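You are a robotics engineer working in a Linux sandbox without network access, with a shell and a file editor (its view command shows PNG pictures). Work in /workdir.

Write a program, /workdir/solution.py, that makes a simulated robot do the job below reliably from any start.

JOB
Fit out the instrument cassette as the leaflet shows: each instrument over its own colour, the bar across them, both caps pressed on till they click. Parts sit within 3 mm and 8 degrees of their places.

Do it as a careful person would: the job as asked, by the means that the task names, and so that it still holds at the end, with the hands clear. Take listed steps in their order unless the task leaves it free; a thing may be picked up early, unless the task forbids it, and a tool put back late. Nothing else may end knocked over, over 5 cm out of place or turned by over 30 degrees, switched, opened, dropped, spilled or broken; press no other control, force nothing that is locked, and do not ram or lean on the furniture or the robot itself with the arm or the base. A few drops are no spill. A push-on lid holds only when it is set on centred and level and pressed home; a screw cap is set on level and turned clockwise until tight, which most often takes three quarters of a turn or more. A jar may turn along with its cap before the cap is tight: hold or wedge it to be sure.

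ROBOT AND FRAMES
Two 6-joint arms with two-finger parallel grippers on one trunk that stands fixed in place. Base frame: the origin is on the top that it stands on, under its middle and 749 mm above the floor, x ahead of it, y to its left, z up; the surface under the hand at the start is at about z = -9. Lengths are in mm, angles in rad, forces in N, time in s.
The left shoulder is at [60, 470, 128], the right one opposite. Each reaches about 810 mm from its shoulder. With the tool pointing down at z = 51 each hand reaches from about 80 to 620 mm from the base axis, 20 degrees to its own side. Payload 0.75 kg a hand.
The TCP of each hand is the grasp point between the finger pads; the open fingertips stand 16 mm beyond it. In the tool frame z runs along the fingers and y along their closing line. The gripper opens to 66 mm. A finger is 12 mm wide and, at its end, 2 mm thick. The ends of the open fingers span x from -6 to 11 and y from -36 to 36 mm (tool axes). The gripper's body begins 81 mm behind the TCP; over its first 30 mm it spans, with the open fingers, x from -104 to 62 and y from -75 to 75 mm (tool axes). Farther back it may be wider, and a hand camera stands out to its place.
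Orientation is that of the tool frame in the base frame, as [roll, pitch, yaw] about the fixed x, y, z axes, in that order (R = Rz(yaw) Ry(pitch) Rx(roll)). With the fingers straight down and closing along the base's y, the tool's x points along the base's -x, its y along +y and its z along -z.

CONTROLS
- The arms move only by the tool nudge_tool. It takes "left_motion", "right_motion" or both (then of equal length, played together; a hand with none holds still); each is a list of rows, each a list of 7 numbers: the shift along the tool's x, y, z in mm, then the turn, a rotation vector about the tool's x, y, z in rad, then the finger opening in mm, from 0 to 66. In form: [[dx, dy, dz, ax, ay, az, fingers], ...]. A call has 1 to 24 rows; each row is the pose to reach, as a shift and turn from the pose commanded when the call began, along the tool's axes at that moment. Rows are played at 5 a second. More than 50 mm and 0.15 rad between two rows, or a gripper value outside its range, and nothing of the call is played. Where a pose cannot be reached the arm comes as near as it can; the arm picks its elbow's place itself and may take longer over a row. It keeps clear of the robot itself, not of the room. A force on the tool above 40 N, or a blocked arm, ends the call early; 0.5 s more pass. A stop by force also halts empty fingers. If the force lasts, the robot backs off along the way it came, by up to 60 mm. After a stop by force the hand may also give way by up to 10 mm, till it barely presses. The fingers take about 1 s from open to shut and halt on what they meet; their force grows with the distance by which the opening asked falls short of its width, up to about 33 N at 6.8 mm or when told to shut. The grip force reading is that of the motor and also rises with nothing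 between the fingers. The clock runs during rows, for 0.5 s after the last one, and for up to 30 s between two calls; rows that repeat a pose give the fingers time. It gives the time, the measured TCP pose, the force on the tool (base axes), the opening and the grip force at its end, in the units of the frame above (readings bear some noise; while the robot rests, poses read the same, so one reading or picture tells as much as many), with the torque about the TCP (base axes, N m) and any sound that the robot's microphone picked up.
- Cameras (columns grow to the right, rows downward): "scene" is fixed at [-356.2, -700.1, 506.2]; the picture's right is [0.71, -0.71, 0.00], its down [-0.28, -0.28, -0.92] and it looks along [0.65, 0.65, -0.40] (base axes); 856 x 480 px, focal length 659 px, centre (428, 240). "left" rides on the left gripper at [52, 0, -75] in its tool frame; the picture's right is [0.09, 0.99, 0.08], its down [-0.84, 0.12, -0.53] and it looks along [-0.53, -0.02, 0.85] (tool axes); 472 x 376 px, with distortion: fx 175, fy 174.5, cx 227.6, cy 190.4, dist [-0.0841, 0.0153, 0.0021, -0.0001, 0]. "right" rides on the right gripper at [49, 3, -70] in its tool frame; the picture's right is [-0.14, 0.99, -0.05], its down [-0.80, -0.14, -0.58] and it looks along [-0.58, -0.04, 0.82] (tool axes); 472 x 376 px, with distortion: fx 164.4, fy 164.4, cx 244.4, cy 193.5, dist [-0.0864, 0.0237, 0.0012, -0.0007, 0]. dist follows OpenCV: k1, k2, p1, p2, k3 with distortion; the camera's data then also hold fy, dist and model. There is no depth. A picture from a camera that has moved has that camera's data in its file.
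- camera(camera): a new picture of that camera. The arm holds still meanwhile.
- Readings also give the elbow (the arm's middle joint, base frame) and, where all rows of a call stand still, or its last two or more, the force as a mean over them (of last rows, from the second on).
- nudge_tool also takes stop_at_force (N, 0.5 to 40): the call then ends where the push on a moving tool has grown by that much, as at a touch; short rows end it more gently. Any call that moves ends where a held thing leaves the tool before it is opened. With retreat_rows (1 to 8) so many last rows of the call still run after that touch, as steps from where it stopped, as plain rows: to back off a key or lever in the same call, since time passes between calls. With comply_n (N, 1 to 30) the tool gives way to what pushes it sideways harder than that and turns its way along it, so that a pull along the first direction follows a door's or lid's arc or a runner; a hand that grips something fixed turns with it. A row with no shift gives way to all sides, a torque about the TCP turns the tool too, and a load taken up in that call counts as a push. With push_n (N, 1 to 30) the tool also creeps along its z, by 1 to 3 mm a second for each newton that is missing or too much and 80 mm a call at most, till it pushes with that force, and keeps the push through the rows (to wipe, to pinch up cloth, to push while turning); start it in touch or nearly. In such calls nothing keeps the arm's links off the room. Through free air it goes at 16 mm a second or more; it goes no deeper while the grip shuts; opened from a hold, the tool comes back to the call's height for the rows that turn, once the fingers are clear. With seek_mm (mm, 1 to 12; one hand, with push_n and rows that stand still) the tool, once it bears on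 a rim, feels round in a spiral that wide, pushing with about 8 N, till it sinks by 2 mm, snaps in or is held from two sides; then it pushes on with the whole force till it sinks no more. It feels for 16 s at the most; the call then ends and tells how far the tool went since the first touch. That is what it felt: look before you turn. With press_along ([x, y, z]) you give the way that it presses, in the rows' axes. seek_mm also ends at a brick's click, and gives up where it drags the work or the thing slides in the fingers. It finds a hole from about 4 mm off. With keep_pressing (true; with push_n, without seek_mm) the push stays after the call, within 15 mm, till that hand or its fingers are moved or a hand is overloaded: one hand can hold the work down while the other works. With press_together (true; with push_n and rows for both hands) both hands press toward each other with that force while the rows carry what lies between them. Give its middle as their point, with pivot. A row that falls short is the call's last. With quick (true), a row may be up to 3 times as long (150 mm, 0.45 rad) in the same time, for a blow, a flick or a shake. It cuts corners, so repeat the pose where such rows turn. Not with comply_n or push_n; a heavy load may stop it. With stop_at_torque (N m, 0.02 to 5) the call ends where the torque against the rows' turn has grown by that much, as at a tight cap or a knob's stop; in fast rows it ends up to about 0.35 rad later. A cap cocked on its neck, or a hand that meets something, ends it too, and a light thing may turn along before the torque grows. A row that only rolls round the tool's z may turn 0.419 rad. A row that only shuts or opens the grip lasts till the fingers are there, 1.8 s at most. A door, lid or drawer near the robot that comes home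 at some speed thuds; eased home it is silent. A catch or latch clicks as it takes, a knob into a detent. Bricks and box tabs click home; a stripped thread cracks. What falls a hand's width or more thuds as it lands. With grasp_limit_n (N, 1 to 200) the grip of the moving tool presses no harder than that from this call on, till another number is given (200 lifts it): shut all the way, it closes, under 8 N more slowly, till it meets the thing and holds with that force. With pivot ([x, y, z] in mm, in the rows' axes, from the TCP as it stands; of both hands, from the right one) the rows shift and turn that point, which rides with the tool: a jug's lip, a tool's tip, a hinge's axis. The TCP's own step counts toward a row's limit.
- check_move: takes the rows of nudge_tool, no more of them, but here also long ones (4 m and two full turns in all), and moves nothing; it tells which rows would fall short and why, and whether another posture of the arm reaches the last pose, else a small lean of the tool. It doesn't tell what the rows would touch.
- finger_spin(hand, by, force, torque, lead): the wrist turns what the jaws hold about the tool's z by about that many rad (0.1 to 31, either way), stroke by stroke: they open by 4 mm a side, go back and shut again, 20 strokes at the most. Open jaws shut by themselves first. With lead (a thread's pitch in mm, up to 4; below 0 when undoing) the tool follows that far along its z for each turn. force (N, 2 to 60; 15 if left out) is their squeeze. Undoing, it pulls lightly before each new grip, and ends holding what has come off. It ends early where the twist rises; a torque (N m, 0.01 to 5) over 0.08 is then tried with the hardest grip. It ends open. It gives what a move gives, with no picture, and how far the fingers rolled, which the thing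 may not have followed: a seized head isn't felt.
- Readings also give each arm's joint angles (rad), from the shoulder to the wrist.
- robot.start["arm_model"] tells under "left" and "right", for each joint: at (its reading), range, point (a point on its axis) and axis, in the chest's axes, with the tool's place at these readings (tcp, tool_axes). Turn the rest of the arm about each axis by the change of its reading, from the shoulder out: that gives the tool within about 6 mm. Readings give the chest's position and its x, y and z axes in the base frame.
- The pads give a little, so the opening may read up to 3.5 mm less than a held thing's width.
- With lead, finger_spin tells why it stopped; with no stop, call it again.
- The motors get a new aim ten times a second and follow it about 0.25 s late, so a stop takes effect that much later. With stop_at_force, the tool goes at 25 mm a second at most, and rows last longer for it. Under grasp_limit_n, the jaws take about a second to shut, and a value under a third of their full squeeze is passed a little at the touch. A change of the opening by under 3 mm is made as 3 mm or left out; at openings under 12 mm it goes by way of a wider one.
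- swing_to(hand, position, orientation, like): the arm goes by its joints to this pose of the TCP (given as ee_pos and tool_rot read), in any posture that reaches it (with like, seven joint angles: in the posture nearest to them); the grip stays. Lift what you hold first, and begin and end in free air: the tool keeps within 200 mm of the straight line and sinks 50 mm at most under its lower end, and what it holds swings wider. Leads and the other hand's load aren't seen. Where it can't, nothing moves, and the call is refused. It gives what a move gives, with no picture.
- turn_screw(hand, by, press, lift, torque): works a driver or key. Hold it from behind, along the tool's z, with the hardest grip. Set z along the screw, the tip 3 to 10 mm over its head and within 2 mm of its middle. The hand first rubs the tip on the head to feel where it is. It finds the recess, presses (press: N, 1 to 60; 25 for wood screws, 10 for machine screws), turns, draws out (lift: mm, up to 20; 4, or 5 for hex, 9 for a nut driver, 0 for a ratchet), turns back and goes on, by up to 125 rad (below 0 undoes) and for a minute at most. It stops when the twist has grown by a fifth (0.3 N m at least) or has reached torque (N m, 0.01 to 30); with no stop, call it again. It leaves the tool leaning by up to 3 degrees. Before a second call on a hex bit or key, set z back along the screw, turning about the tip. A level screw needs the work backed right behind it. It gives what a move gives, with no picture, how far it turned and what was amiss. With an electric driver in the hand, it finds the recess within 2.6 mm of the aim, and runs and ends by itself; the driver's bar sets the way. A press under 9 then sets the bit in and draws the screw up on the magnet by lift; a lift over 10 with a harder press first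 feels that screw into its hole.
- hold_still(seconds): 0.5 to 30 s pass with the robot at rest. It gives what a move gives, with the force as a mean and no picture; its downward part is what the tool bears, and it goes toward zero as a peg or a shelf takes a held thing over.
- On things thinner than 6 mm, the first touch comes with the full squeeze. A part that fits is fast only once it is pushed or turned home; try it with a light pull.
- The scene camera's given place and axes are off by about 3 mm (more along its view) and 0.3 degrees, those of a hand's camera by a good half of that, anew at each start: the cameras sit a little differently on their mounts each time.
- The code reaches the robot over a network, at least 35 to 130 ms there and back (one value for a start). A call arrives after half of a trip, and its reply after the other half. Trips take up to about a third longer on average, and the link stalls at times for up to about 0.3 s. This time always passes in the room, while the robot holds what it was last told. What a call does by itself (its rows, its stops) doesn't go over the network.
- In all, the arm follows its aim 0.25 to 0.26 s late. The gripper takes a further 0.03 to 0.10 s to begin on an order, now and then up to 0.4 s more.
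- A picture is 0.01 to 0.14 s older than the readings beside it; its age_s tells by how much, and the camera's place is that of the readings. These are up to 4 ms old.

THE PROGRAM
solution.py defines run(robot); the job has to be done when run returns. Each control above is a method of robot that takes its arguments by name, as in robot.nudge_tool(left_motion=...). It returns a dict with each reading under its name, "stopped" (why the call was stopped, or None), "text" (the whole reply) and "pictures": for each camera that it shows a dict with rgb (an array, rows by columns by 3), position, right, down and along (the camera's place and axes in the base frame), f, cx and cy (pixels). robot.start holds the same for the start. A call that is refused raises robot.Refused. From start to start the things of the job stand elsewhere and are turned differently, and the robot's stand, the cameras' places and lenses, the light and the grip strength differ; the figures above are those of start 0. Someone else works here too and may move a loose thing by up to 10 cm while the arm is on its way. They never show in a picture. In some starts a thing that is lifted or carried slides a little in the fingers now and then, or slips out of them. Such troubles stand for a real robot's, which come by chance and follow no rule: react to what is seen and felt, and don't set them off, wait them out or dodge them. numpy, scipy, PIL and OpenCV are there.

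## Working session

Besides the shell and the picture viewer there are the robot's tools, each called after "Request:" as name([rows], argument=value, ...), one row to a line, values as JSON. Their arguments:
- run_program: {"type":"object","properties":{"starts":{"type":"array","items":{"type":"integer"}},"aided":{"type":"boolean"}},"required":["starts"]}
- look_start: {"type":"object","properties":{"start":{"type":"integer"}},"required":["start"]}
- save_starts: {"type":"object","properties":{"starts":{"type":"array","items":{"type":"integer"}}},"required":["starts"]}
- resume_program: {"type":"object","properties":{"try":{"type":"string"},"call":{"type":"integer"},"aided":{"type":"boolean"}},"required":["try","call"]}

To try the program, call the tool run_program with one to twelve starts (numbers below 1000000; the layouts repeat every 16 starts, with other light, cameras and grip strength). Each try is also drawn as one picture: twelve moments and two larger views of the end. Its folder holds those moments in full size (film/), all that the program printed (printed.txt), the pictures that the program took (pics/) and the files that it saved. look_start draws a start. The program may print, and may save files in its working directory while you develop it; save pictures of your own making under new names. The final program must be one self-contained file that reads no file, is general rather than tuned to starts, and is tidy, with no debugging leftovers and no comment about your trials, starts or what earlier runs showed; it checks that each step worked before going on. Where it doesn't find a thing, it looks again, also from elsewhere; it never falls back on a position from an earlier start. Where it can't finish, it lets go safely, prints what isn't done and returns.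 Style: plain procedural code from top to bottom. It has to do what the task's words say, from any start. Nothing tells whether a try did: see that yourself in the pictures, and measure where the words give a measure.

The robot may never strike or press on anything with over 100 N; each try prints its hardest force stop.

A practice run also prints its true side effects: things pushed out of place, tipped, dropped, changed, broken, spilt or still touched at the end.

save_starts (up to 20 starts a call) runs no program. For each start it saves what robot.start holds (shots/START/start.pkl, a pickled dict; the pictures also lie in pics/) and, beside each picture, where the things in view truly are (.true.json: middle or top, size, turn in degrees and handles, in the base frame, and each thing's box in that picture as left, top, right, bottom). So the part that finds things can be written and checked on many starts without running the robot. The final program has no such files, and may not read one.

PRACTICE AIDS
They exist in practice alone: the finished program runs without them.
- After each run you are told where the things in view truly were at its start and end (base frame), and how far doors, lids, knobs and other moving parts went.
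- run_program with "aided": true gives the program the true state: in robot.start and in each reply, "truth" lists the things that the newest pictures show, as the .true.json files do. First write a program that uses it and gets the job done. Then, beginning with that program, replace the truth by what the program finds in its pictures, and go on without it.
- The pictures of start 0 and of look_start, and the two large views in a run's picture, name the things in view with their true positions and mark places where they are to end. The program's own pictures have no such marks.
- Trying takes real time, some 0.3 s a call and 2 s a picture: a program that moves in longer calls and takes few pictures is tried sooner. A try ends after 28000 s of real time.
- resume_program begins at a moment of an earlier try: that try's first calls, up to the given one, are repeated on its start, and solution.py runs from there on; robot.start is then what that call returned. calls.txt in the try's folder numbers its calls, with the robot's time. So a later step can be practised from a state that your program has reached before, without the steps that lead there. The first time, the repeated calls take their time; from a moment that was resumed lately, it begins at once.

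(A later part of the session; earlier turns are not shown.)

View /workdir/v/a.png

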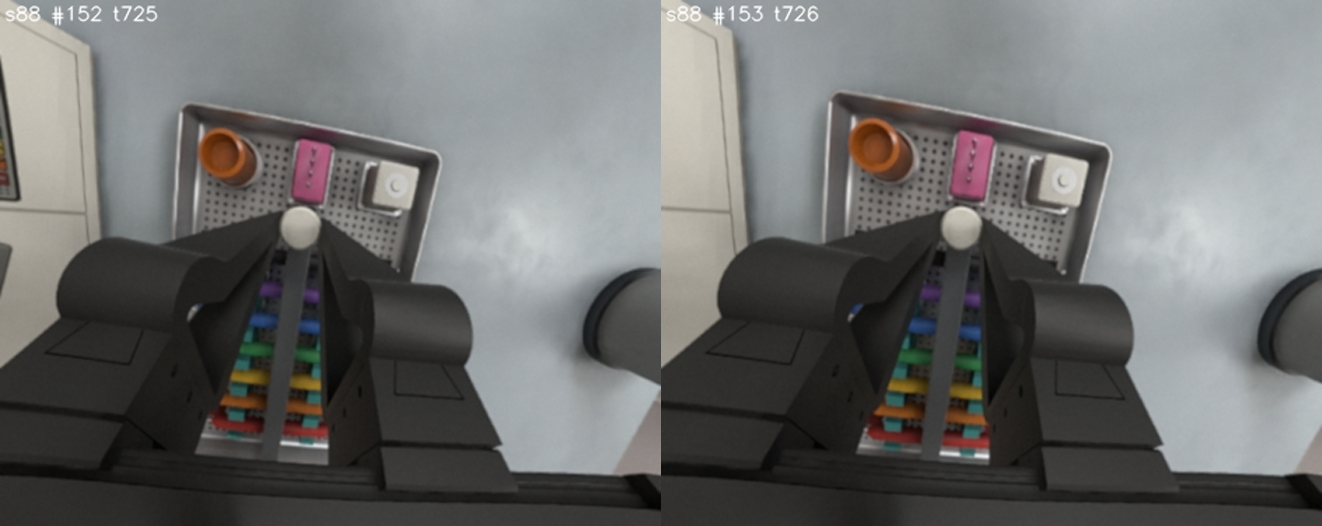

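```bash
cd /workdir && ls runs/038_start88 runs/038_start88/film; ls runs/038_start88/pics | tail -8
```

```text
runs/038_start88:
calls.txt
film
film.png
log.pkl
notes.txt
pics
printed.txt
solution.py

runs/038_start88/film:
00_0s.png
01_28s.png
02_74s.png
03_102s.png
04_133s.png
05_175s.png
06_251s.png
07_316s.png
08_391s.png
09_484s.png
10_673s.png
11_752s.png
564_left.json
564_left.png
569_left.json
569_left.png
572_left.json
572_left.png
574_left.json
574_left.png
```

```bash
cd /workdir && cp -r src dev/src_038 && python3 build.py final && python3 dev/lint.py; grep -nE "DBG|LOG|note\(|pickle|truth|traceback|open\(" solution.py; wc solution.py; sed -n 60,100p src/30_camera.py | grep -v DBG; grep -v DBG src/40_cassette.py
```

```text
unused top ['run']
no doc []
1834 lines 91882 chars
 1833 12187 91882 solution.py
    return cv2.remap(image, pixels[..., 0], pixels[..., 1], cv2.INTER_CUBIC, borderValue=[outside] * 3)


def log_light(picture, pixels):
    return np.log(np.maximum(sample(picture["colour"], pixels, outside=0.5).mean(2), 0) + 0.15)


def free_of_fingers(picture):
    """An image that is 1 where the fingers leave the view free."""
    free = np.pad(np.ones(np.subtract(picture["rgb"].shape[:2], 4), np.float32), 2)
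    to_camera = inverse(picture["view"]) @ picture["tool"]
    for side in (-1, 1):
        sections = [[(x, side * (picture["width"] / 2 + y), z) for x in (x0, x1) for y in (y0, y1)]
                    for z, x0, x1, y0, y1 in FINGER]
        for front, back in zip(sections, sections[1:]):
            pixels = project(picture, apply(to_camera, front + back))
            hull = cv2.convexHull(np.int32(16 * pixels[pixels[:, 0] > -1e3]))
            cv2.fillConvexPoly(free, hull, 0, shift=4)
    free[int(picture["cy"] + 0.6 * picture["fy"]):] = 0
    return cv2.erode(free, np.ones((3, 3)))


def balanced(picture):
    """The picture's colours, scaled so that the table, as this camera has seen it, is (1, 1, 1)."""
    rgb, arm = picture["rgb"].astype(np.float32) + 1, ARMS[picture["hand"]]
    light = rgb.mean(2)
    tints = rgb / light[..., None]
    table = apply(inverse(picture["view"]), np.dstack(np.meshgrid(range(100, 470, 15), range(-450, 550, 15), 0)))
    pixels = project(picture, table)
    seen = (sample(picture["free"], pixels) > 0.9) & (length(table) < 2 * picture["view"][2, 3])
    arm["tints"] = np.vstack([arm["tints"], sample(tints, pixels)[seen]])[:20000]
    tint = np.median(arm["tints"], axis=0)
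    lit = (picture["free"] > 0) & (light > 0.6 * np.percentile(light[picture["free"] > 0], 80))
    bare = lit & (length(tints - tint) < 0.08)
    return rgb / np.float32(tint * np.median(light[bare if bare.any() else lit]))


# ---------------------------------------------------------------- the cassette

def find_holes(picture, view):
    """Small dark round spots, as points on the cassette's floor seen from view in its frame."""
    reach = np.arange(-170, 170, 0.5)
    xs, ys = view[0, 3] + 60 * view[0, 2] + reach, view[1, 3] + 60 * view[1, 2] + reach
    floor = np.dstack(np.meshgrid(xs, ys, 0))
    grey = np.log(picture["rgb"].mean(2, dtype=np.float32) + 8)
    flat = sample(grey, project(picture, apply(inverse(view), floor)))
    spots = cv2.GaussianBlur(flat, (0, 0), 3.6) - cv2.GaussianBlur(flat, (0, 0), 1.8)
    peaks = (spots == cv2.dilate(spots, np.ones((7, 7)))) & (spots > 0.015) & (flat > 3)
    j, i = np.add(np.nonzero(peaks[1:-1, 1:-1]), 1)
    xx = spots[j, i + 1] + spots[j, i - 1] - 2 * spots[j, i] - 1e-9
    yy = spots[j + 1, i] + spots[j - 1, i] - 2 * spots[j, i] - 1e-9
    xy = (spots[j + 1, i + 1] + spots[j - 1, i - 1] - spots[j + 1, i - 1] - spots[j - 1, i + 1]) / 4
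    holes = np.c_[xs[i] - (spots[j, i + 1] - spots[j, i - 1]) / (4 * xx),
                  ys[j] - (spots[j + 1, i] - spots[j - 1, i]) / (4 * yy)]
    return holes[xx * yy - xy ** 2 > 0.22 * (xx + yy) ** 2]


def hole_kinds(cells):
    """For cells of the grid: 1 where a hole lies open, -1 where none shows, else 0."""
    x, y = np.moveaxis(FIRST_HOLE + cells * HOLE_PITCH, -1, 0)
    y, by_slots = abs(y), abs(x - SLOTS[3]) < 95
    covered = (abs(y - 41) < 3) | ((y > 51) & (abs((x - SLOTS[0] + 13) % 26 - 13) < 9))
    outside = np.any((cells < 0) | (cells >= HOLE_COUNT), axis=-1)
    none = outside | (by_slots & covered) | ((x > 92) & (abs(y - 14) < 3))
    return np.where(none, -1, ~(by_slots & (y > 44)))


def count_off(picture, view, cells):
    """The whole number of cells by which a grid fit is off, going by holes and colour patches; None if unclear."""
    scale = WORLD["scale"]
    shifts = np.array(list(itertools.product(range(-30, 31), range(-22, 23))))
    moved = length((view - inverse(WORLD["cassette"]) @ picture["view"])[:2, 3] + shifts * HOLE_PITCH * scale)
    doubt = (hole_kinds(cells + shifts[:, None]) < 0).sum(1) + 3.5 * np.log(0.5 + np.minimum(moved, 25))
    likely = np.argsort(doubt)[:60]
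    edges = np.array([(1, -0.5), (1, 0.5), (-1, -0.5), (-1, 0.5), (-0.5, 1), (0.5, 1), (-0.5, -1), (0.5, -1)])
    middles = np.array(list(itertools.product(SLOTS, (-PATCH_ROW, PATCH_ROW))))
    light = []
    for margin in (-2.5, 2.5):
        spots = (middles[:, None] + edges * np.add((10.5, 15.5), margin)).reshape(-1, 2)
        spots = np.pad(spots - shifts[likely, None] * HOLE_PITCH, ((0, 0), (0, 0), (0, 1))) * scale
        light.append(sample(picture["rgb"].min(2), project(picture, apply(inverse(view), spots))))
    doubt = doubt[likely] - 0.5 * (light[1] > 1.3 * light[0] + 8).sum(1)
    least, second = np.sort(doubt)[:2]
    return shifts[likely[doubt.argmin()]] if least < min(5, second - 3) else None


def locate_cassette(picture, rough=False):
    """The camera's pose in the cassette's frame, from the grid of holes in its floor, or None.

    Unless rough, the camera's height and tilt are trusted and few holes suffice.
    """
    pitch, first = HOLE_PITCH * WORLD["scale"], FIRST_HOLE * WORLD["scale"]
    view = inverse(WORLD["cassette"]) @ picture["view"]
    holes = find_holes(picture, view)
    holes = holes[np.all(abs(holes) < (np.inf if rough else 8 - first), axis=1)]
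    if len(holes) < 20:
        return None
    sight = apply(inverse(view), np.c_[holes, np.zeros(len(holes))])
    sight /= sight[:, 2:]
    crowd = cKDTree(holes).query_ball_point(holes, 15, return_length=True)
    seed = holes[np.argmax(np.minimum(crowd, 12) - length(holes - view[:2, 3]) / 40)]
    distance = length(holes - seed)

    # Turn, size and phase of the grid around the seed.
    radius = 20 if rough else 70
    near = (holes - seed)[distance < radius] @ (1, 1j)
    zooms = np.arange(0.8, 1.25, 0.02) if rough else [1]
    tries = np.outer(zooms, np.exp(1j * np.arange(-0.75, 0.75, 0.4 / radius))).ravel()
    turned = np.outer(tries, near)
    waves = np.exp(2j * np.pi * np.dstack([turned.real, turned.imag]) / pitch).mean(1)
    best = abs(waves).sum(1).argmax()
    onto = first + pitch * np.round((seed - first) / pitch) - pitch * np.angle(waves[best]) / (2 * np.pi)
    view = pose((*-seed, 0)) @ view
    view[:3, 3] *= abs(tries[best])
    view = pose((*onto, 0), (0, 0, np.angle(tries[best]))) @ view

    # Fit the pose to ever more holes, then count off which holes they are.
    spread = [9, 9, 30, 0.1, 0.1, 0.1] if rough else [3, 3, 0.3, 0.001, 0.001, 0.03]
    for limit in (20, 30, 45, 70, 110, 400, None) if rough else (70, 400, None):
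        down = sight @ view[:3, :3].T
        cells = (view[:2, 3] - down[:, :2] * view[2, 3] / down[:, 2:] - first) / pitch
        on_grid = length(cells - cells.round()) < (0.2 if limit else 0.1)
        cells = cells.round()
        if limit:
            on_grid &= distance < limit
        else:
            shift = count_off(picture, view, cells[on_grid])
            if shift is None:
                return None
            view, cells = pose((*shift * pitch, 0)) @ view, cells + shift
            on_grid &= hole_kinds(cells) > 0
        if on_grid.sum() < (6 if limit else 80 if rough else 20):
            return None
        grid = np.c_[first + pitch * cells[on_grid], np.zeros(on_grid.sum())] - view[:3, 3]

        def misfit(x):
            seen = apply(inverse(pose(x[:3], x[3:])), grid) @ view[:3, :3]
            return (seen[:, :2] / seen[:, 2:] - sight[on_grid, :2]).ravel() * picture["f"] / 0.1

        x = solve(misfit, spread, rounds=2 if limit else 4)
        view = pose(view[:3, 3] + x[:3], x[3:]) @ pose(-view[:3, 3]) @ view
    return view


def fit_errors(pictures):
    """Fit the arms' errors, the table's height and the cassette's pose and scale to all these pictures."""
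    cassette, count = WORLD["cassette"], len(ARM_ERRORS)

    def unpack(x):
        errors = dict(zip(SIDES, x[5:].reshape(2, count)))
        return cassette @ pose((x[0], x[1], 0), (0, 0, x[2])), x[3], 1 + x[4], errors

    def misfit(x):
        place, table, scale, errors = unpack(x)
        rows = []
        for picture in pictures:
            view = inverse(place) @ camera_pose(picture, errors[picture["hand"]], table)
            turn = view[:3, :3] @ picture["located"][:3, :3].T
            rows += [(view[:3, 3] - picture["located"][:3, 3] * scale) / 0.2,
                     turn[(2, 0, 1), (1, 2, 0)] / 0.0007]
        return np.ravel(rows)

    start = np.r_[0, 0, 0, WORLD["table"], WORLD["scale"] - 1, ARMS["left"]["errors"], ARMS["right"]["errors"]]
    x = solve(misfit, np.r_[300, 300, 1, 15, 0.04, ARM_ERRORS, ARM_ERRORS], 4, start)
    if abs(misfit(x)).max() > 20 or abs(x[3]) > 25:
        raise Setback("the views of the cassette disagree")
    WORLD["cassette"], WORLD["table"], WORLD["scale"], errors = unpack(x)
    for hand in SIDES:
        ARMS[hand]["errors"] = errors[hand]


def drawn_in(hand, tool, margin=0.12):
    """The pose, moved toward the shoulder as far as is needed to reach it."""
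    toward = (shoulder(hand) - tool[:3, 3]) * (1, 1, 0)
    for share in np.arange(0, 0.6, 0.02):
        if reachable(hand, pose(toward * share) @ tool, margin):
            break
    return pose(toward * share) @ tool


def sight_cassette(hand, tool, pictures):
    """Look at the cassette from a tool pose and improve the calibration with what is seen."""
    tool = drawn_in(hand, tool)
    if not reachable(hand, tool, margin=0):
        return False
    follow(hand, [tool])
    picture = look(hand)
    view = locate_cassette(picture, rough=True)
    if view is None:
        return False
    view[:3, 3] /= WORLD["scale"]
    pictures.append(dict(picture, located=view))
    fit_errors(pictures)
    return True


def circle_cassette(hand, height, pictures):
    """Search for the cassette from this height, then look at it from all round."""
    # Aim along and across the cassette, lean ahead and to the hand's side, yaw, distance.
    views = [(60, 0, 0, 0.1, 0, 100), (70, -30, -0.45, 0, 1.5, 90), (10, 0, -0.25, 0.5, 3.1, 110),
             (90, -40, 0.2, 0.1, 3.1, 85), (90, -30, -0.1, -0.3, 1.5, 85),
             (40, 20, -0.4, 0.3, 0, 85), (-30, 0, -0.2, 0.55, -1.5, 130), (90, 10, 0, 0, -1.5, 80)]
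    side = SIDES[hand]
    for x, y in ((300, 80), (300, 200), (300, -40), (200, 120), (390, 120)):
        if sight_cassette(hand, pointing_down((x, y * side + 50 * (side < 0), height)), pictures):
            break
    else:
        raise Setback("the cassette does not show")
    for along, across, ahead, aside, yaw, distance in views:
        aim = apply(WORLD["cassette"], (-along * side, across, 0))
        tool = pointing_down(aim, -yaw * side, (ahead, aside * side)) @ pose((-15, 0, -distance))
        if not sight_cassette(hand, tool, pictures) and len(pictures) == 1:
            raise Setback("the cassette is not where it seemed to be")


def calibrate():
    """Find the cassette and, from views of it all round, the errors of both arms; return those views."""
    for height in (120, 110, 100):
        pictures = []
        try:
            for hand in SIDES:
                try:
                    circle_cassette(hand, height, pictures)
                finally:
                    follow(hand, [drawn_in(hand, raised(tool_pose(hand), 70))])
                    park(hand)
            return pictures
        except Setback as setback:
            print(f"Trying again: {setback}")
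    raise RuntimeError("the cassette was not found")


def slot_colours(pictures):
    """The instruments in the order of the colour patches that these pictures of the cassette show."""
    patches = np.array([[(x, y, 0) for x in SLOTS] for y in (-PATCH_ROW, PATCH_ROW)])
    colours = []
    for picture in pictures:
        pixels = project(picture, apply(inverse(picture["located"]), patches))
        seen = sample(picture["free"], pixels)[..., None] > 0.9
        colours.append(np.where(seen, sample(picture["colour"], pixels), np.nan))
    colours = np.nanmedian(np.vstack(colours), axis=0, keepdims=True)
    hue, saturation, value = cv2.cvtColor(colours, cv2.COLOR_RGB2HSV)[0].T
    match = [(kind != "black") * saturation * value ** 0.5 * np.cos(np.radians(hue - np.mean(KINDS[kind].hues)))
             for kind in INSTRUMENTS]
    return [INSTRUMENTS[i] for i in linear_sum_assignment(np.transpose(match), maximize=True)[1]]
```

Request:
run_program(starts=[97,98,99,100,101,102,103,104,105,106,107,108])

```text
start 97: the program ran to its end; ended at 766 s after 577 calls; force stops 0; side effects: none; picture: runs/039_start97/film.png
truly, at the start (base frame, mm): instrument comb middle [97.0, 139.0, 1.0], turned 24.0 degrees; instrument comb middle [210.0, -183.0, 1.0], turned 34.0 degrees; red mirror middle [276.0, 499.0, 10.0], turned -89.0 degrees; orange probe middle [276.0, 540.0, 10.0], turned -89.0 degrees; yellow explorer middle [283.0, 292.0, 10.0], turned 91.0 degrees; green scaler middle [281.0, 332.0, 10.0], turned -89.0 degrees; blue plugger middle [279.0, 416.0, 10.0], turned -89.0 degrees; purple burnisher middle [281.0, 375.0, 10.0], turned -89.0 degrees; black excavator middle [278.0, 458.0, 10.0], turned -89.0 degrees; dappen pot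 middle [146.0, -39.0, 7.0], turned 90.0 degrees; bur holder middle [69.0, -224.0, 11.0], turned -45.0 degrees; pellet dispenser middle [304.0, -250.0, 7.0], turned -59.0 degrees; hold-down bar middle [210.0, -107.0, -4.0], turned 12.0 degrees; bar cap middle [385.0, 607.0, -2.0], turned 96.0 degrees; bar cap middle [142.0, 579.0, -2.0], turned 1.0 degrees; model premolar middle [395.0, -491.0, 20.0], turned -84.0 degrees
truly, at the end (base frame, mm): instrument comb middle [342.0, 125.0, 5.0], turned -84.0 degrees; instrument comb middle [275.0, 118.0, 5.0], turned -84.0 degrees; red mirror middle [301.0, 201.0, 10.0], turned -84.0 degrees; orange probe middle [303.0, 173.0, 10.0], turned -84.0 degrees; yellow explorer middle [306.0, 147.0, 10.0], turned -84.0 degrees; green scaler middle [308.0, 121.0, 10.0], turned -84.0 degrees; blue plugger middle [311.0, 94.0, 10.0], turned -84.0 degrees; purple burnisher middle [313.0, 68.0, 10.0], turned -84.0 degrees; black excavator middle [316.0, 41.0, 10.0], turned -84.0 degrees; dappen pot middle [380.0, -17.0, 11.0], turned -7.0 degrees; bur holder middle [322.0, -22.0, 15.0], turned 96.0 degrees; pellet dispenser middle [266.0, -28.0, 11.0], turned 96.0 degrees; hold-down bar middle [308.0, 123.0, 23.0], turned 96.0 degrees; bar cap middle [297.0, 228.0, 37.0], turned 133.0 degrees; bar cap middle [319.0, 16.0, 37.0], turned 98.0 degrees; model molar middle [340.0, -442.0, 19.0], turned -84.0 degrees
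The cassette is fitted out.

start 98: the program ran to its end; ended at 705 s after 514 calls; force stops 0; side effects: none; picture: runs/039_start98/film.png
truly, at the start (base frame, mm): instrument comb middle [148.0, 90.0, 3.0], turned -80.0 degrees; instrument comb middle [503.0, -174.0, 3.0], turned -137.0 degrees; red mirror middle [265.0, 448.0, 11.0], turned -117.0 degrees; orange probe middle [335.0, 586.0, 11.0], turned -117.0 degrees; yellow explorer middle [230.0, 379.0, 11.0], turned 63.0 degrees; green scaler middle [300.0, 517.0, 11.0], turned -116.0 degrees; blue plugger middle [317.0, 552.0, 11.0], turned -117.0 degrees; purple burnisher middle [282.0, 483.0, 11.0], turned -117.0 degrees; black excavator middle [247.0, 414.0, 11.0], turned -117.0 degrees; dappen pot middle [251.0, -105.0, 9.0], turned -64.0 degrees; bur holder middle [341.0, -72.0, 12.0], turned 3.0 degrees; pellet dispenser middle [339.0, -149.0, 9.0], turned 19.0 degrees; hold-down bar middle [285.0, -215.0, -2.0], turned -3.0 degrees; bar cap middle [89.0, 336.0, 0.0], turned 89.0 degrees; bar cap middle [25.0, 166.0, 0.0], turned 58.0 degrees; model premolar middle [398.0, -472.0, 24.0], turned -84.0 degrees
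truly, at the end (base frame, mm): instrument comb middle [338.0, 141.0, 6.0], turned 96.0 degrees; instrument comb middle [275.0, 134.0, 6.0], turned -84.0 degrees; red mirror middle [299.0, 212.0, 11.0], turned -83.0 degrees; orange probe middle [300.0, 187.0, 11.0], turned -84.0 degrees; yellow explorer middle [304.0, 162.0, 11.0], turned -84.0 degrees; green scaler middle [306.0, 137.0, 11.0], turned -84.0 degrees; blue plugger middle [308.0, 112.0, 11.0], turned -84.0 degrees; purple burnisher middle [311.0, 87.0, 11.0], turned -84.0 degrees; black excavator middle [315.0, 63.0, 11.0], turned -84.0 degrees; dappen pot middle [375.0, 9.0, 12.0], turned 173.0 degrees; bur holder middle [322.0, 4.0, 16.0], turned -84.0 degrees; pellet dispenser middle [267.0, -2.0, 12.0], turned -174.0 degrees; hold-down bar middle [306.0, 138.0, 23.0], turned -84.0 degrees; bar cap middle [317.0, 39.0, 37.0], turned -81.0 degrees; bar cap middle [295.0, 237.0, 37.0], turned 32.0 degrees; model molar middle [340.0, -421.0, 23.0], turned -84.0 degrees
The cassette is fitted out.

start 99: the program ran to its end; ended at 684 s after 525 calls; force stops 0; side effects: none; picture: runs/039_start99/film.png
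truly, at the start (base frame, mm): instrument comb middle [351.0, -366.0, 9.0], turned -177.0 degrees; instrument comb middle [175.0, -315.0, 9.0], turned 2.0 degrees; red mirror middle [318.0, 378.0, 17.0], turned -112.0 degrees; orange probe middle [350.0, 540.0, 18.0], turned -109.0 degrees; yellow explorer middle [270.0, 309.0, 18.0], turned 71.0 degrees; green scaler middle [309.0, 424.0, 18.0], turned -109.0 degrees; blue plugger middle [336.0, 502.0, 18.0], turned -109.0 degrees; purple burnisher middle [322.0, 464.0, 18.0], turned -109.0 degrees; black excavator middle [282.0, 347.0, 18.0], turned -109.0 degrees; dappen pot middle [176.0, -133.0, 15.0], turned 163.0 degrees; bur holder middle [165.0, -204.0, 19.0], turned 17.0 degrees; pellet dispenser middle [393.0, -183.0, 15.0], turned 41.0 degrees; hold-down bar middle [390.0, -278.0, 4.0], turned -11.0 degrees; bar cap middle [497.0, 35.0, 6.0], turned -37.0 degrees; bar cap middle [225.0, 218.0, 6.0], turned -88.0 degrees; instrument cassette middle [358.0, 60.0, 22.0], turned -92.0 degrees
truly, at the end (base frame, mm): instrument comb middle [327.0, 86.0, 13.0], turned 88.0 degrees; instrument comb middle [393.0, 85.0, 13.0], turned -92.0 degrees; red mirror middle [363.0, 164.0, 18.0], turned -92.0 degrees; orange probe middle [362.0, 137.0, 18.0], turned -92.0 degrees; yellow explorer middle [361.0, 111.0, 18.0], turned -92.0 degrees; green scaler middle [359.0, 85.0, 18.0], turned -92.0 degrees; blue plugger middle [359.0, 59.0, 18.0], turned -92.0 degrees; purple burnisher middle [358.0, 32.0, 18.0], turned -91.0 degrees; black excavator middle [358.0, 6.0, 18.0], turned -91.0 degrees; dappen pot middle [412.0, -59.0, 19.0], turned 23.0 degrees; bur holder middle [356.0, -56.0, 23.0], turned -92.0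 degrees; pellet dispenser middle [299.0, -55.0, 19.0], turned -2.0 degrees; hold-down bar middle [360.0, 87.0, 30.0], turned -92.0 degrees; bar cap middle [356.0, -19.0, 45.0], turned -114.0 degrees; bar cap middle [362.0, 191.0, 45.0], turned -69.0 degrees; instrument rest middle [310.0, 426.0, 11.0], turned -109.0 degrees
The cassette is fitted out.

start 100: the program ran to its end; ended at 828 s after 445 calls; force stops 0; side effects: none; picture: runs/039_start100/film.png
truly, at the start (base frame, mm): instrument comb middle [472.0, 12.0, 9.0], turned 89.0 degrees; instrument comb middle [133.0, -9.0, 9.0], turned 93.0 degrees; red mirror middle [278.0, 406.0, 18.0], turned -109.0 degrees; orange probe middle [252.0, 329.0, 18.0], turned -109.0 degrees; yellow explorer middle [239.0, 290.0, 18.0], turned 71.0 degrees; green scaler middle [292.0, 444.0, 18.0], turned -109.0 degrees; blue plugger middle [319.0, 520.0, 18.0], turned -109.0 degrees; purple burnisher middle [266.0, 366.0, 18.0], turned -109.0 degrees; black excavator middle [305.0, 482.0, 18.0], turned -109.0 degrees; dappen pot middle [297.0, -167.0, 15.0], turned 92.0 degrees; bur holder middle [524.0, -360.0, 19.0], turned 105.0 degrees; pellet dispenser middle [353.0, -372.0, 15.0], turned -91.0 degrees; hold-down bar middle [362.0, -236.0, 5.0], turned 29.0 degrees; bar cap middle [521.0, 540.0, 6.0], turned 24.0 degrees; bar cap middle [402.0, 309.0, 6.0], turned 106.0 degrees; instrument cassette middle [350.0, 64.0, 22.0], turned -89.0 degrees
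truly, at the end (base frame, mm): instrument comb middle [200.0, -26.0, 5.0], turned -89.0 degrees; instrument comb middle [383.0, 92.0, 13.0], turned 91.0 degrees; red mirror middle [278.0, 406.0, 18.0], turned -109.0 degrees; orange probe middle [252.0, 329.0, 18.0], turned -109.0 degrees; yellow explorer middle [239.0, 290.0, 18.0], turned 71.0 degrees; blue plugger middle [319.0, 520.0, 18.0], turned -109.0 degrees; purple burnisher middle [266.0, 366.0, 18.0], turned -109.0 degrees; black excavator middle [305.0, 482.0, 18.0], turned -109.0 degrees; dappen pot middle [297.0, -167.0, 15.0], turned 92.0 degrees; bur holder middle [524.0, -360.0, 19.0], turned 105.0 degrees; pellet dispenser middle [353.0, -372.0, 15.0], turned -91.0 degrees; hold-down bar middle [362.0, -236.0, 5.0], turned 29.0 degrees; bar cap middle [521.0, 540.0, 6.0], turned 24.0 degrees; bar cap middle [402.0, 309.0, 6.0], turned 106.0 degrees; model molar middle [329.0, -472.0, 30.0], turned -89.0 degrees; model premolar middle [274.0, -473.0, 31.0], turned -89.0 degrees
Trying again: the left arm stopped: stopped in row 9 (left hand): the held thing left the tool; the commanded pose is now the measured one
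Trying again: the fingers did not get round the comb
Trying again: the fingers did not get round the comb
Trying again: the fingers did not get round the comb
Trying again: the fingers did not get round the comb
Trying again: the fingers did not get round the comb
Stopped, as the comb could not be fitted. Not fitted: comb, red, orange, yellow, green, blue, purple, black, dispenser, bur holder, pot, bar, cap, cap.

start 101: the program ran to its end; ended at 750 s after 563 calls; force stops 0; side effects: none; picture: runs/039_start101/film.png
truly, at the start (base frame, mm): instrument comb middle [299.0, -118.0, 2.0], turned -8.0 degrees; instrument comb middle [144.0, -6.0, 2.0], turned 83.0 degrees; red mirror middle [458.0, 403.0, 11.0], turned -113.0 degrees; orange probe middle [504.0, 511.0, 11.0], turned -113.0 degrees; yellow explorer middle [415.0, 295.0, 11.0], turned 67.0 degrees; green scaler middle [489.0, 475.0, 11.0], turned -113.0 degrees; blue plugger middle [474.0, 440.0, 11.0], turned -113.0 degrees; purple burnisher middle [445.0, 367.0, 11.0], turned -113.0 degrees; black excavator middle [429.0, 331.0, 11.0], turned -113.0 degrees; dappen pot middle [604.0, -153.0, 8.0], turned 92.0 degrees; bur holder middle [112.0, -262.0, 12.0], turned 121.0 degrees; pellet dispenser middle [281.0, -292.0, 8.0], turned -63.0 degrees; hold-down bar middle [319.0, -206.0, -2.0], turned -22.0 degrees; bar cap middle [264.0, 286.0, 0.0], turned -76.0 degrees; bar cap middle [156.0, 349.0, 0.0], turned -77.0 degrees; instrument rest middle [459.0, 403.0, 4.0], turned -113.0 degrees
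truly, at the end (base frame, mm): instrument comb middle [404.0, 117.0, 6.0], turned -91.0 degrees; instrument comb middle [341.0, 118.0, 6.0], turned -91.0 degrees; red mirror middle [375.0, 193.0, 11.0], turned -92.0 degrees; orange probe middle [374.0, 167.0, 11.0], turned -92.0 degrees; yellow explorer middle [373.0, 142.0, 11.0], turned -92.0 degrees; green scaler middle [372.0, 117.0, 11.0], turned -92.0 degrees; blue plugger middle [371.0, 92.0, 11.0], turned -92.0 degrees; purple burnisher middle [372.0, 67.0, 11.0], turned -91.0 degrees; black excavator middle [370.0, 42.0, 11.0], turned -91.0 degrees; dappen pot middle [423.0, -20.0, 12.0], turned 136.0 degrees; bur holder middle [369.0, -18.0, 16.0], turned -91.0 degrees; pellet dispenser middle [315.0, -17.0, 12.0], turned -91.0 degrees; hold-down bar middle [372.0, 119.0, 23.0], turned -91.0 degrees; bar cap middle [375.0, 219.0, 37.0], turned 93.0 degrees; bar cap middle [370.0, 18.0, 37.0], turned 71.0 degrees; model molar middle [340.0, -421.0, 23.0], turned -95.0 degrees
Trying again: the cap has moved
The cassette is fitted out.

start 102: the program ran to its end; ended at 684 s after 509 calls; force stops 0; side effects: none; picture: runs/039_start102/film.png
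truly, at the start (base frame, mm): instrument comb middle [507.0, -302.0, 9.0], turned 148.0 degrees; instrument comb middle [188.0, -258.0, 9.0], turned -28.0 degrees; red mirror middle [356.0, 332.0, 17.0], turned -98.0 degrees; orange probe middle [372.0, 449.0, 17.0], turned -98.0 degrees; yellow explorer middle [344.0, 255.0, 17.0], turned 82.0 degrees; green scaler middle [367.0, 409.0, 17.0], turned 82.0 degrees; blue plugger middle [377.0, 487.0, 17.0], turned -98.0 degrees; purple burnisher middle [361.0, 371.0, 17.0], turned -98.0 degrees; black excavator middle [350.0, 294.0, 17.0], turned -98.0 degrees; dappen pot middle [140.0, -66.0, 15.0], turned 102.0 degrees; bur holder middle [158.0, 10.0, 18.0], turned -82.0 degrees; pellet dispenser middle [403.0, -168.0, 15.0], turned -82.0 degrees; hold-down bar middle [390.0, -217.0, 5.0], turned 13.0 degrees; bar cap middle [488.0, 446.0, 6.0], turned 149.0 degrees; bar cap middle [455.0, 262.0, 6.0], turned 103.0 degrees; instrument cassette middle [348.0, 72.0, 21.0], turned -92.0 degrees
truly, at the end (base frame, mm): instrument comb middle [318.0, 99.0, 12.0], turned -92.0 degrees; instrument comb middle [381.0, 97.0, 12.0], turned -92.0 degrees; red mirror middle [353.0, 174.0, 17.0], turned -92.0 degrees; orange probe middle [352.0, 147.0, 17.0], turned -92.0 degrees; yellow explorer middle [350.0, 123.0, 17.0], turned -92.0 degrees; green scaler middle [350.0, 97.0, 17.0], turned -92.0 degrees; blue plugger middle [349.0, 72.0, 17.0], turned -92.0 degrees; purple burnisher middle [348.0, 48.0, 17.0], turned -92.0 degrees; black excavator middle [347.0, 22.0, 17.0], turned -92.0 degrees; dappen pot middle [399.0, -39.0, 18.0], turned -3.0 degrees; bur holder middle [344.0, -38.0, 22.0], turned 88.0 degrees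; pellet dispenser middle [291.0, -36.0, 18.0], turned -93.0 degrees; hold-down bar middle [350.0, 99.0, 29.0], turned 88.0 degrees; bar cap middle [352.0, 199.0, 43.0], turned 11.0 degrees; bar cap middle [346.0, -2.0, 43.0], turned 94.0 degrees; model molar middle [309.0, -466.0, 27.0], turned -92.0 degrees
The cassette is fitted out.

start 103: the program ran to its end; ended at 688 s after 525 calls; force stops 0; side effects: none; picture: runs/039_start103/film.png
truly, at the start (base frame, mm): instrument comb middle [339.0, -92.0, 9.0], turned 3.0 degrees; instrument comb middle [413.0, -164.0, 9.0], turned 2.0 degrees; red mirror middle [261.0, 366.0, 18.0], turned -92.0 degrees; orange probe middle [267.0, 531.0, 18.0], turned -92.0 degrees; yellow explorer middle [263.0, 448.0, 18.0], turned 88.0 degrees; green scaler middle [257.0, 282.0, 18.0], turned 88.0 degrees; blue plugger middle [265.0, 490.0, 18.0], turned -92.0 degrees; purple burnisher middle [258.0, 324.0, 18.0], turned -92.0 degrees; black excavator middle [262.0, 407.0, 18.0], turned -92.0 degrees; dappen pot middle [496.0, -95.0, 15.0], turned -9.0 degrees; bur holder middle [440.0, -265.0, 19.0], turned 157.0 degrees; pellet dispenser middle [231.0, 20.0, 15.0], turned -48.0 degrees; hold-down bar middle [289.0, -197.0, 4.0], turned 1.0 degrees; bar cap middle [428.0, 589.0, 6.0], turned 76.0 degrees; bar cap middle [497.0, 158.0, 6.0], turned 57.0 degrees; instrument cassette middle [379.0, 99.0, 22.0], turned -89.0 degrees
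truly, at the end (base frame, mm): instrument comb middle [413.0, 126.0, 13.0], turned 91.0 degrees; instrument comb middle [346.0, 125.0, 13.0], turned -89.0 degrees; red mirror middle [378.0, 205.0, 18.0], turned -88.0 degrees; orange probe middle [378.0, 178.0, 18.0], turned -89.0 degrees; yellow explorer middle [378.0, 152.0, 18.0], turned -89.0 degrees; green scaler middle [379.0, 125.0, 18.0], turned -89.0 degrees; blue plugger middle [380.0, 99.0, 18.0], turned -89.0 degrees; purple burnisher middle [380.0, 72.0, 18.0], turned -89.0 degrees; black excavator middle [381.0, 45.0, 18.0], turned -89.0 degrees; dappen pot middle [440.0, -18.0, 19.0], turned 95.0 degrees; bur holder middle [382.0, -19.0, 23.0], turned -89.0 degrees; pellet dispenser middle [325.0, -20.0, 19.0], turned 91.0 degrees; hold-down bar middle [379.0, 127.0, 31.0], turned 91.0 degrees; bar cap middle [376.0, 233.0, 45.0], turned 91.0 degrees; bar cap middle [381.0, 20.0, 45.0], turned -23.0 degrees; model molar middle [377.0, -441.0, 29.0], turned -57.0 degrees
The cassette is fitted out.

start 104: the program ran to its end; ended at 802 s after 563 calls; force stops 0; side effects: none; picture: runs/039_start104/film.png
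truly, at the start (base frame, mm): instrument comb middle [182.0, -7.0, 2.0], turned -82.0 degrees; instrument comb middle [130.0, -276.0, 2.0], turned -93.0 degrees; red mirror middle [376.0, 466.0, 11.0], turned 87.0 degrees; orange probe middle [367.0, 267.0, 11.0], turned 87.0 degrees; yellow explorer middle [374.0, 426.0, 11.0], turned -93.0 degrees; green scaler middle [371.0, 346.0, 11.0], turned 87.0 degrees; blue plugger middle [369.0, 307.0, 11.0], turned 87.0 degrees; purple burnisher middle [372.0, 386.0, 11.0], turned 87.0 degrees; black excavator middle [364.0, 228.0, 11.0], turned -93.0 degrees; dappen pot middle [472.0, -255.0, 8.0], turned -150.0 degrees; bur holder middle [460.0, -400.0, 12.0], turned -119.0 degrees; pellet dispenser middle [264.0, -264.0, 8.0], turned 66.0 degrees; hold-down bar middle [355.0, -206.0, -2.0], turned -4.0 degrees; bar cap middle [238.0, 168.0, 0.0], turned 29.0 degrees; bar cap middle [597.0, 368.0, 0.0], turned 17.0 degrees; instrument cassette middle [350.0, 38.0, 15.0], turned -90.0 degrees
truly, at the end (base frame, mm): instrument comb middle [386.0, 58.0, 6.0], turned 90.0 degrees; instrument comb middle [322.0, 58.0, 6.0], turned 90.0 degrees; red mirror middle [354.0, 134.0, 11.0], turned -90.0 degrees; orange probe middle [354.0, 108.0, 11.0], turned -90.0 degrees; yellow explorer middle [354.0, 83.0, 11.0], turned -90.0 degrees; green scaler middle [354.0, 57.0, 11.0], turned -90.0 degrees; blue plugger middle [353.0, 33.0, 11.0], turned -90.0 degrees; purple burnisher middle [353.0, 6.0, 11.0], turned -90.0 degrees; black excavator middle [354.0, -19.0, 11.0], turned -90.0 degrees; dappen pot middle [410.0, -80.0, 12.0], turned 33.0 degrees; bur holder middle [354.0, -80.0, 16.0], turned 90.0 degrees; pellet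 dispenser middle [300.0, -80.0, 12.0], turned -90.0 degrees; hold-down bar middle [354.0, 59.0, 23.0], turned -90.0 degrees; bar cap middle [353.0, 160.0, 37.0], turned -68.0 degrees; bar cap middle [354.0, -44.0, 37.0], turned 1.0 degrees; model premolar middle [300.0, -465.0, 25.0], turned -107.0 degrees
Trying again: the left arm has no free way
The cassette is fitted out.

start 105: the program ran to its end; ended at 755 s after 534 calls; force stops 0; side effects: none; picture: runs/039_start105/film.png
truly, at the start (base frame, mm): instrument comb middle [176.0, 8.0, 8.0], turned -113.0 degrees; instrument comb middle [255.0, -180.0, 8.0], turned -47.0 degrees; red mirror middle [349.0, 271.0, 17.0], turned 99.0 degrees; orange probe middle [317.0, 465.0, 17.0], turned -81.0 degrees; yellow explorer middle [353.0, 234.0, 17.0], turned 99.0 degrees; green scaler middle [329.0, 388.0, 17.0], turned -81.0 degrees; blue plugger middle [335.0, 350.0, 17.0], turned -81.0 degrees; purple burnisher middle [323.0, 427.0, 17.0], turned -81.0 degrees; black excavator middle [343.0, 310.0, 17.0], turned 99.0 degrees; dappen pot middle [230.0, -368.0, 14.0], turned 156.0 degrees; bur holder middle [393.0, -392.0, 18.0], turned -117.0 degrees; pellet dispenser middle [509.0, -291.0, 14.0], turned 42.0 degrees; hold-down bar middle [296.0, -290.0, 4.0], turned -10.0 degrees; bar cap middle [493.0, -30.0, 6.0], turned 19.0 degrees; instrument cassette middle [385.0, 12.0, 21.0], turned -96.0 degrees; cassette leaflet middle [632.0, -16.0, 140.0], turned -96.0 degrees
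truly, at the end (base frame, mm): instrument comb middle [420.0, 34.0, 12.0], turned 83.0 degrees; instrument comb middle [357.0, 42.0, 12.0], turned -97.0 degrees; red mirror middle [397.0, 113.0, 17.0], turned -97.0 degrees; orange probe middle [395.0, 87.0, 17.0], turned -97.0 degrees; yellow explorer middle [391.0, 63.0, 17.0], turned -97.0 degrees; green scaler middle [388.0, 38.0, 17.0], turned -97.0 degrees; blue plugger middle [386.0, 12.0, 17.0], turned -97.0 degrees; purple burnisher middle [382.0, -12.0, 17.0], turned -97.0 degrees; black excavator middle [380.0, -38.0, 17.0], turned -97.0 degrees; dappen pot middle [427.0, -105.0, 18.0], turned -80.0 degrees; bur holder middle [373.0, -99.0, 22.0], turned 83.0 degrees; pellet dispenser middle [319.0, -92.0, 18.0], turned 84.0 degrees; hold-down bar middle [388.0, 38.0, 29.0], turned -97.0 degrees; bar cap middle [377.0, -63.0, 43.0], turned 84.0 degrees; bar cap middle [400.0, 138.0, 43.0], turned -74.0 degrees; instrument rest middle [335.0, 350.0, 10.0], turned -81.0 degrees
The cassette is fitted out.

start 106: the program ran to its end; ended at 692 s after 527 calls; force stops 0; side effects: none; picture: runs/039_start106/film.png
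truly, at the start (base frame, mm): instrument comb middle [158.0, 33.0, 5.0], turned -100.0 degrees; instrument comb middle [428.0, -380.0, 5.0], turned -89.0 degrees; red mirror middle [272.0, 324.0, 14.0], turned -118.0 degrees; orange probe middle [253.0, 289.0, 14.0], turned -118.0 degrees; yellow explorer middle [234.0, 253.0, 14.0], turned 62.0 degrees; green scaler middle [347.0, 466.0, 14.0], turned -118.0 degrees; blue plugger middle [310.0, 396.0, 14.0], turned -118.0 degrees; purple burnisher middle [329.0, 431.0, 14.0], turned -118.0 degrees; black excavator middle [291.0, 360.0, 14.0], turned -118.0 degrees; dappen pot middle [505.0, -292.0, 12.0], turned -149.0 degrees; bur holder middle [43.0, -128.0, 15.0], turned 42.0 degrees; pellet dispenser middle [224.0, -365.0, 12.0], turned 105.0 degrees; hold-down bar middle [206.0, -238.0, 1.0], turned -3.0 degrees; bar cap middle [201.0, 502.0, 3.0], turned 55.0 degrees; bar cap middle [394.0, 248.0, 3.0], turned -178.0 degrees; instrument cassette middle [354.0, 31.0, 19.0], turned -94.0 degrees
truly, at the end (base frame, mm): instrument comb middle [391.0, 53.0, 9.0], turned 87.0 degrees; instrument comb middle [326.0, 57.0, 9.0], turned -93.0 degrees; red mirror middle [364.0, 133.0, 14.0], turned -94.0 degrees; orange probe middle [361.0, 106.0, 14.0], turned -94.0 degrees; yellow explorer middle [360.0, 80.0, 14.0], turned -94.0 degrees; green scaler middle [358.0, 54.0, 14.0], turned -94.0 degrees; blue plugger middle [357.0, 28.0, 14.0], turned -94.0 degrees; purple burnisher middle [356.0, 2.0, 14.0], turned -94.0 degrees; black excavator middle [354.0, -24.0, 14.0], turned -94.0 degrees; dappen pot middle [406.0, -88.0, 15.0], turned -123.0 degrees; bur holder middle [350.0, -85.0, 19.0], turned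 -93.0 degrees; pellet dispenser middle [294.0, -82.0, 15.0], turned 87.0 degrees; hold-down bar middle [358.0, 55.0, 27.0], turned -93.0 degrees; bar cap middle [352.0, -48.0, 41.0], turned 132.0 degrees; bar cap middle [364.0, 159.0, 41.0], turned 18.0 degrees; instrument rest middle [290.0, 360.0, 7.0], turned -118.0 degrees
The cassette is fitted out.

start 107: the program ran to its end; ended at 851 s after 615 calls; force stops 0; side effects: none; picture: runs/039_start107/film.png
truly, at the start (base frame, mm): instrument comb middle [295.0, -126.0, 2.0], turned -25.0 degrees; instrument comb middle [374.0, -303.0, 2.0], turned 30.0 degrees; red mirror middle [355.0, 403.0, 11.0], turned -51.0 degrees; orange probe middle [251.0, 529.0, 11.0], turned -51.0 degrees; yellow explorer middle [406.0, 339.0, 11.0], turned -51.0 degrees; green scaler middle [380.0, 370.0, 11.0], turned -51.0 degrees; blue plugger middle [277.0, 498.0, 11.0], turned -51.0 degrees; purple burnisher middle [303.0, 467.0, 11.0], turned -51.0 degrees; black excavator middle [329.0, 434.0, 11.0], turned -51.0 degrees; dappen pot middle [203.0, 109.0, 8.0], turned -57.0 degrees; bur holder middle [622.0, -221.0, 12.0], turned -26.0 degrees; pellet dispenser middle [253.0, -327.0, 8.0], turned 45.0 degrees; hold-down bar middle [296.0, -191.0, -2.0], turned -7.0 degrees; bar cap middle [567.0, 286.0, 0.0], turned -1.0 degrees; bar cap middle [554.0, 511.0, 0.0], turned 177.0 degrees; model molar middle [387.0, -467.0, 19.0], turned -92.0 degrees
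truly, at the end (base frame, mm): instrument comb middle [420.0, 92.0, 6.0], turned -92.0 degrees; instrument comb middle [353.0, 94.0, 6.0], turned -92.0 degrees; red mirror middle [389.0, 171.0, 11.0], turned -91.0 degrees; orange probe middle [389.0, 144.0, 11.0], turned -92.0 degrees; yellow explorer middle [387.0, 119.0, 11.0], turned -92.0 degrees; green scaler middle [384.0, 92.0, 11.0], turned -92.0 degrees; blue plugger middle [386.0, 66.0, 11.0], turned -92.0 degrees; purple burnisher middle [385.0, 40.0, 11.0], turned -91.0 degrees; black excavator middle [384.0, 13.0, 11.0], turned -92.0 degrees; dappen pot middle [439.0, -51.0, 12.0], turned -82.0 degrees; bur holder middle [383.0, -49.0, 16.0], turned -92.0 degrees; pellet dispenser middle [326.0, -48.0, 12.0], turned -92.0 degrees; hold-down bar middle [386.0, 93.0, 24.0], turned -92.0 degrees; bar cap middle [383.0, -12.0, 38.0], turned 0.0 degrees; bar cap middle [389.0, 199.0, 38.0], turned 88.0 degrees; model premolar middle [290.0, -463.0, 20.0], turned -92.0 degrees
Trying again: the bur holder has moved
The cassette is fitted out.

start 108: the program ran to its end; ended at 724 s after 526 calls; force stops 0; side effects: none; picture: runs/039_start108/film.png
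truly, at the start (base frame, mm): instrument comb middle [424.0, -69.0, 8.0], turned 81.0 degrees; instrument comb middle [205.0, -122.0, 8.0], turned 3.0 degrees; red mirror middle [282.0, 354.0, 17.0], turned -101.0 degrees; orange probe middle [311.0, 508.0, 17.0], turned -101.0 degrees; yellow explorer middle [289.0, 392.0, 17.0], turned 79.0 degrees; green scaler middle [297.0, 431.0, 17.0], turned 79.0 degrees; blue plugger middle [275.0, 315.0, 17.0], turned 79.0 degrees; purple burnisher middle [304.0, 469.0, 17.0], turned 79.0 degrees; black excavator middle [267.0, 276.0, 17.0], turned 79.0 degrees; dappen pot middle [220.0, -265.0, 14.0], turned -104.0 degrees; bur holder middle [167.0, -259.0, 18.0], turned -53.0 degrees; pellet dispenser middle [85.0, -329.0, 14.0], turned 74.0 degrees; hold-down bar middle [363.0, -239.0, 4.0], turned -26.0 degrees; bar cap middle [429.0, 246.0, 6.0], turned 146.0 degrees; bar cap middle [564.0, 390.0, 6.0], turned 130.0 degrees; instrument cassette middle [308.0, 79.0, 21.0], turned -92.0 degrees
truly, at the end (base frame, mm): instrument comb middle [280.0, 101.0, 12.0], turned 89.0 degrees; instrument comb middle [343.0, 100.0, 12.0], turned 89.0 degrees; red mirror middle [314.0, 177.0, 17.0], turned -91.0 degrees; orange probe middle [313.0, 150.0, 17.0], turned -91.0 degrees; yellow explorer middle [312.0, 126.0, 17.0], turned -91.0 degrees; green scaler middle [312.0, 100.0, 17.0], turned -91.0 degrees; blue plugger middle [311.0, 75.0, 17.0], turned -91.0 degrees; purple burnisher middle [311.0, 50.0, 17.0], turned -91.0 degrees; black excavator middle [310.0, 25.0, 17.0], turned -91.0 degrees; dappen pot middle [362.0, -37.0, 18.0], turned 51.0 degrees; bur holder middle [307.0, -37.0, 22.0], turned -92.0 degrees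; pellet dispenser middle [254.0, -35.0, 18.0], turned -93.0 degrees; hold-down bar middle [311.0, 102.0, 29.0], turned -91.0 degrees; bar cap middle [313.0, 202.0, 42.0], turned 45.0 degrees; bar cap middle [309.0, 0.0, 42.0], turned 89.0 degrees; model premolar middle [262.0, -384.0, 27.0], turned -147.0 degrees
The cassette is fitted out.
```

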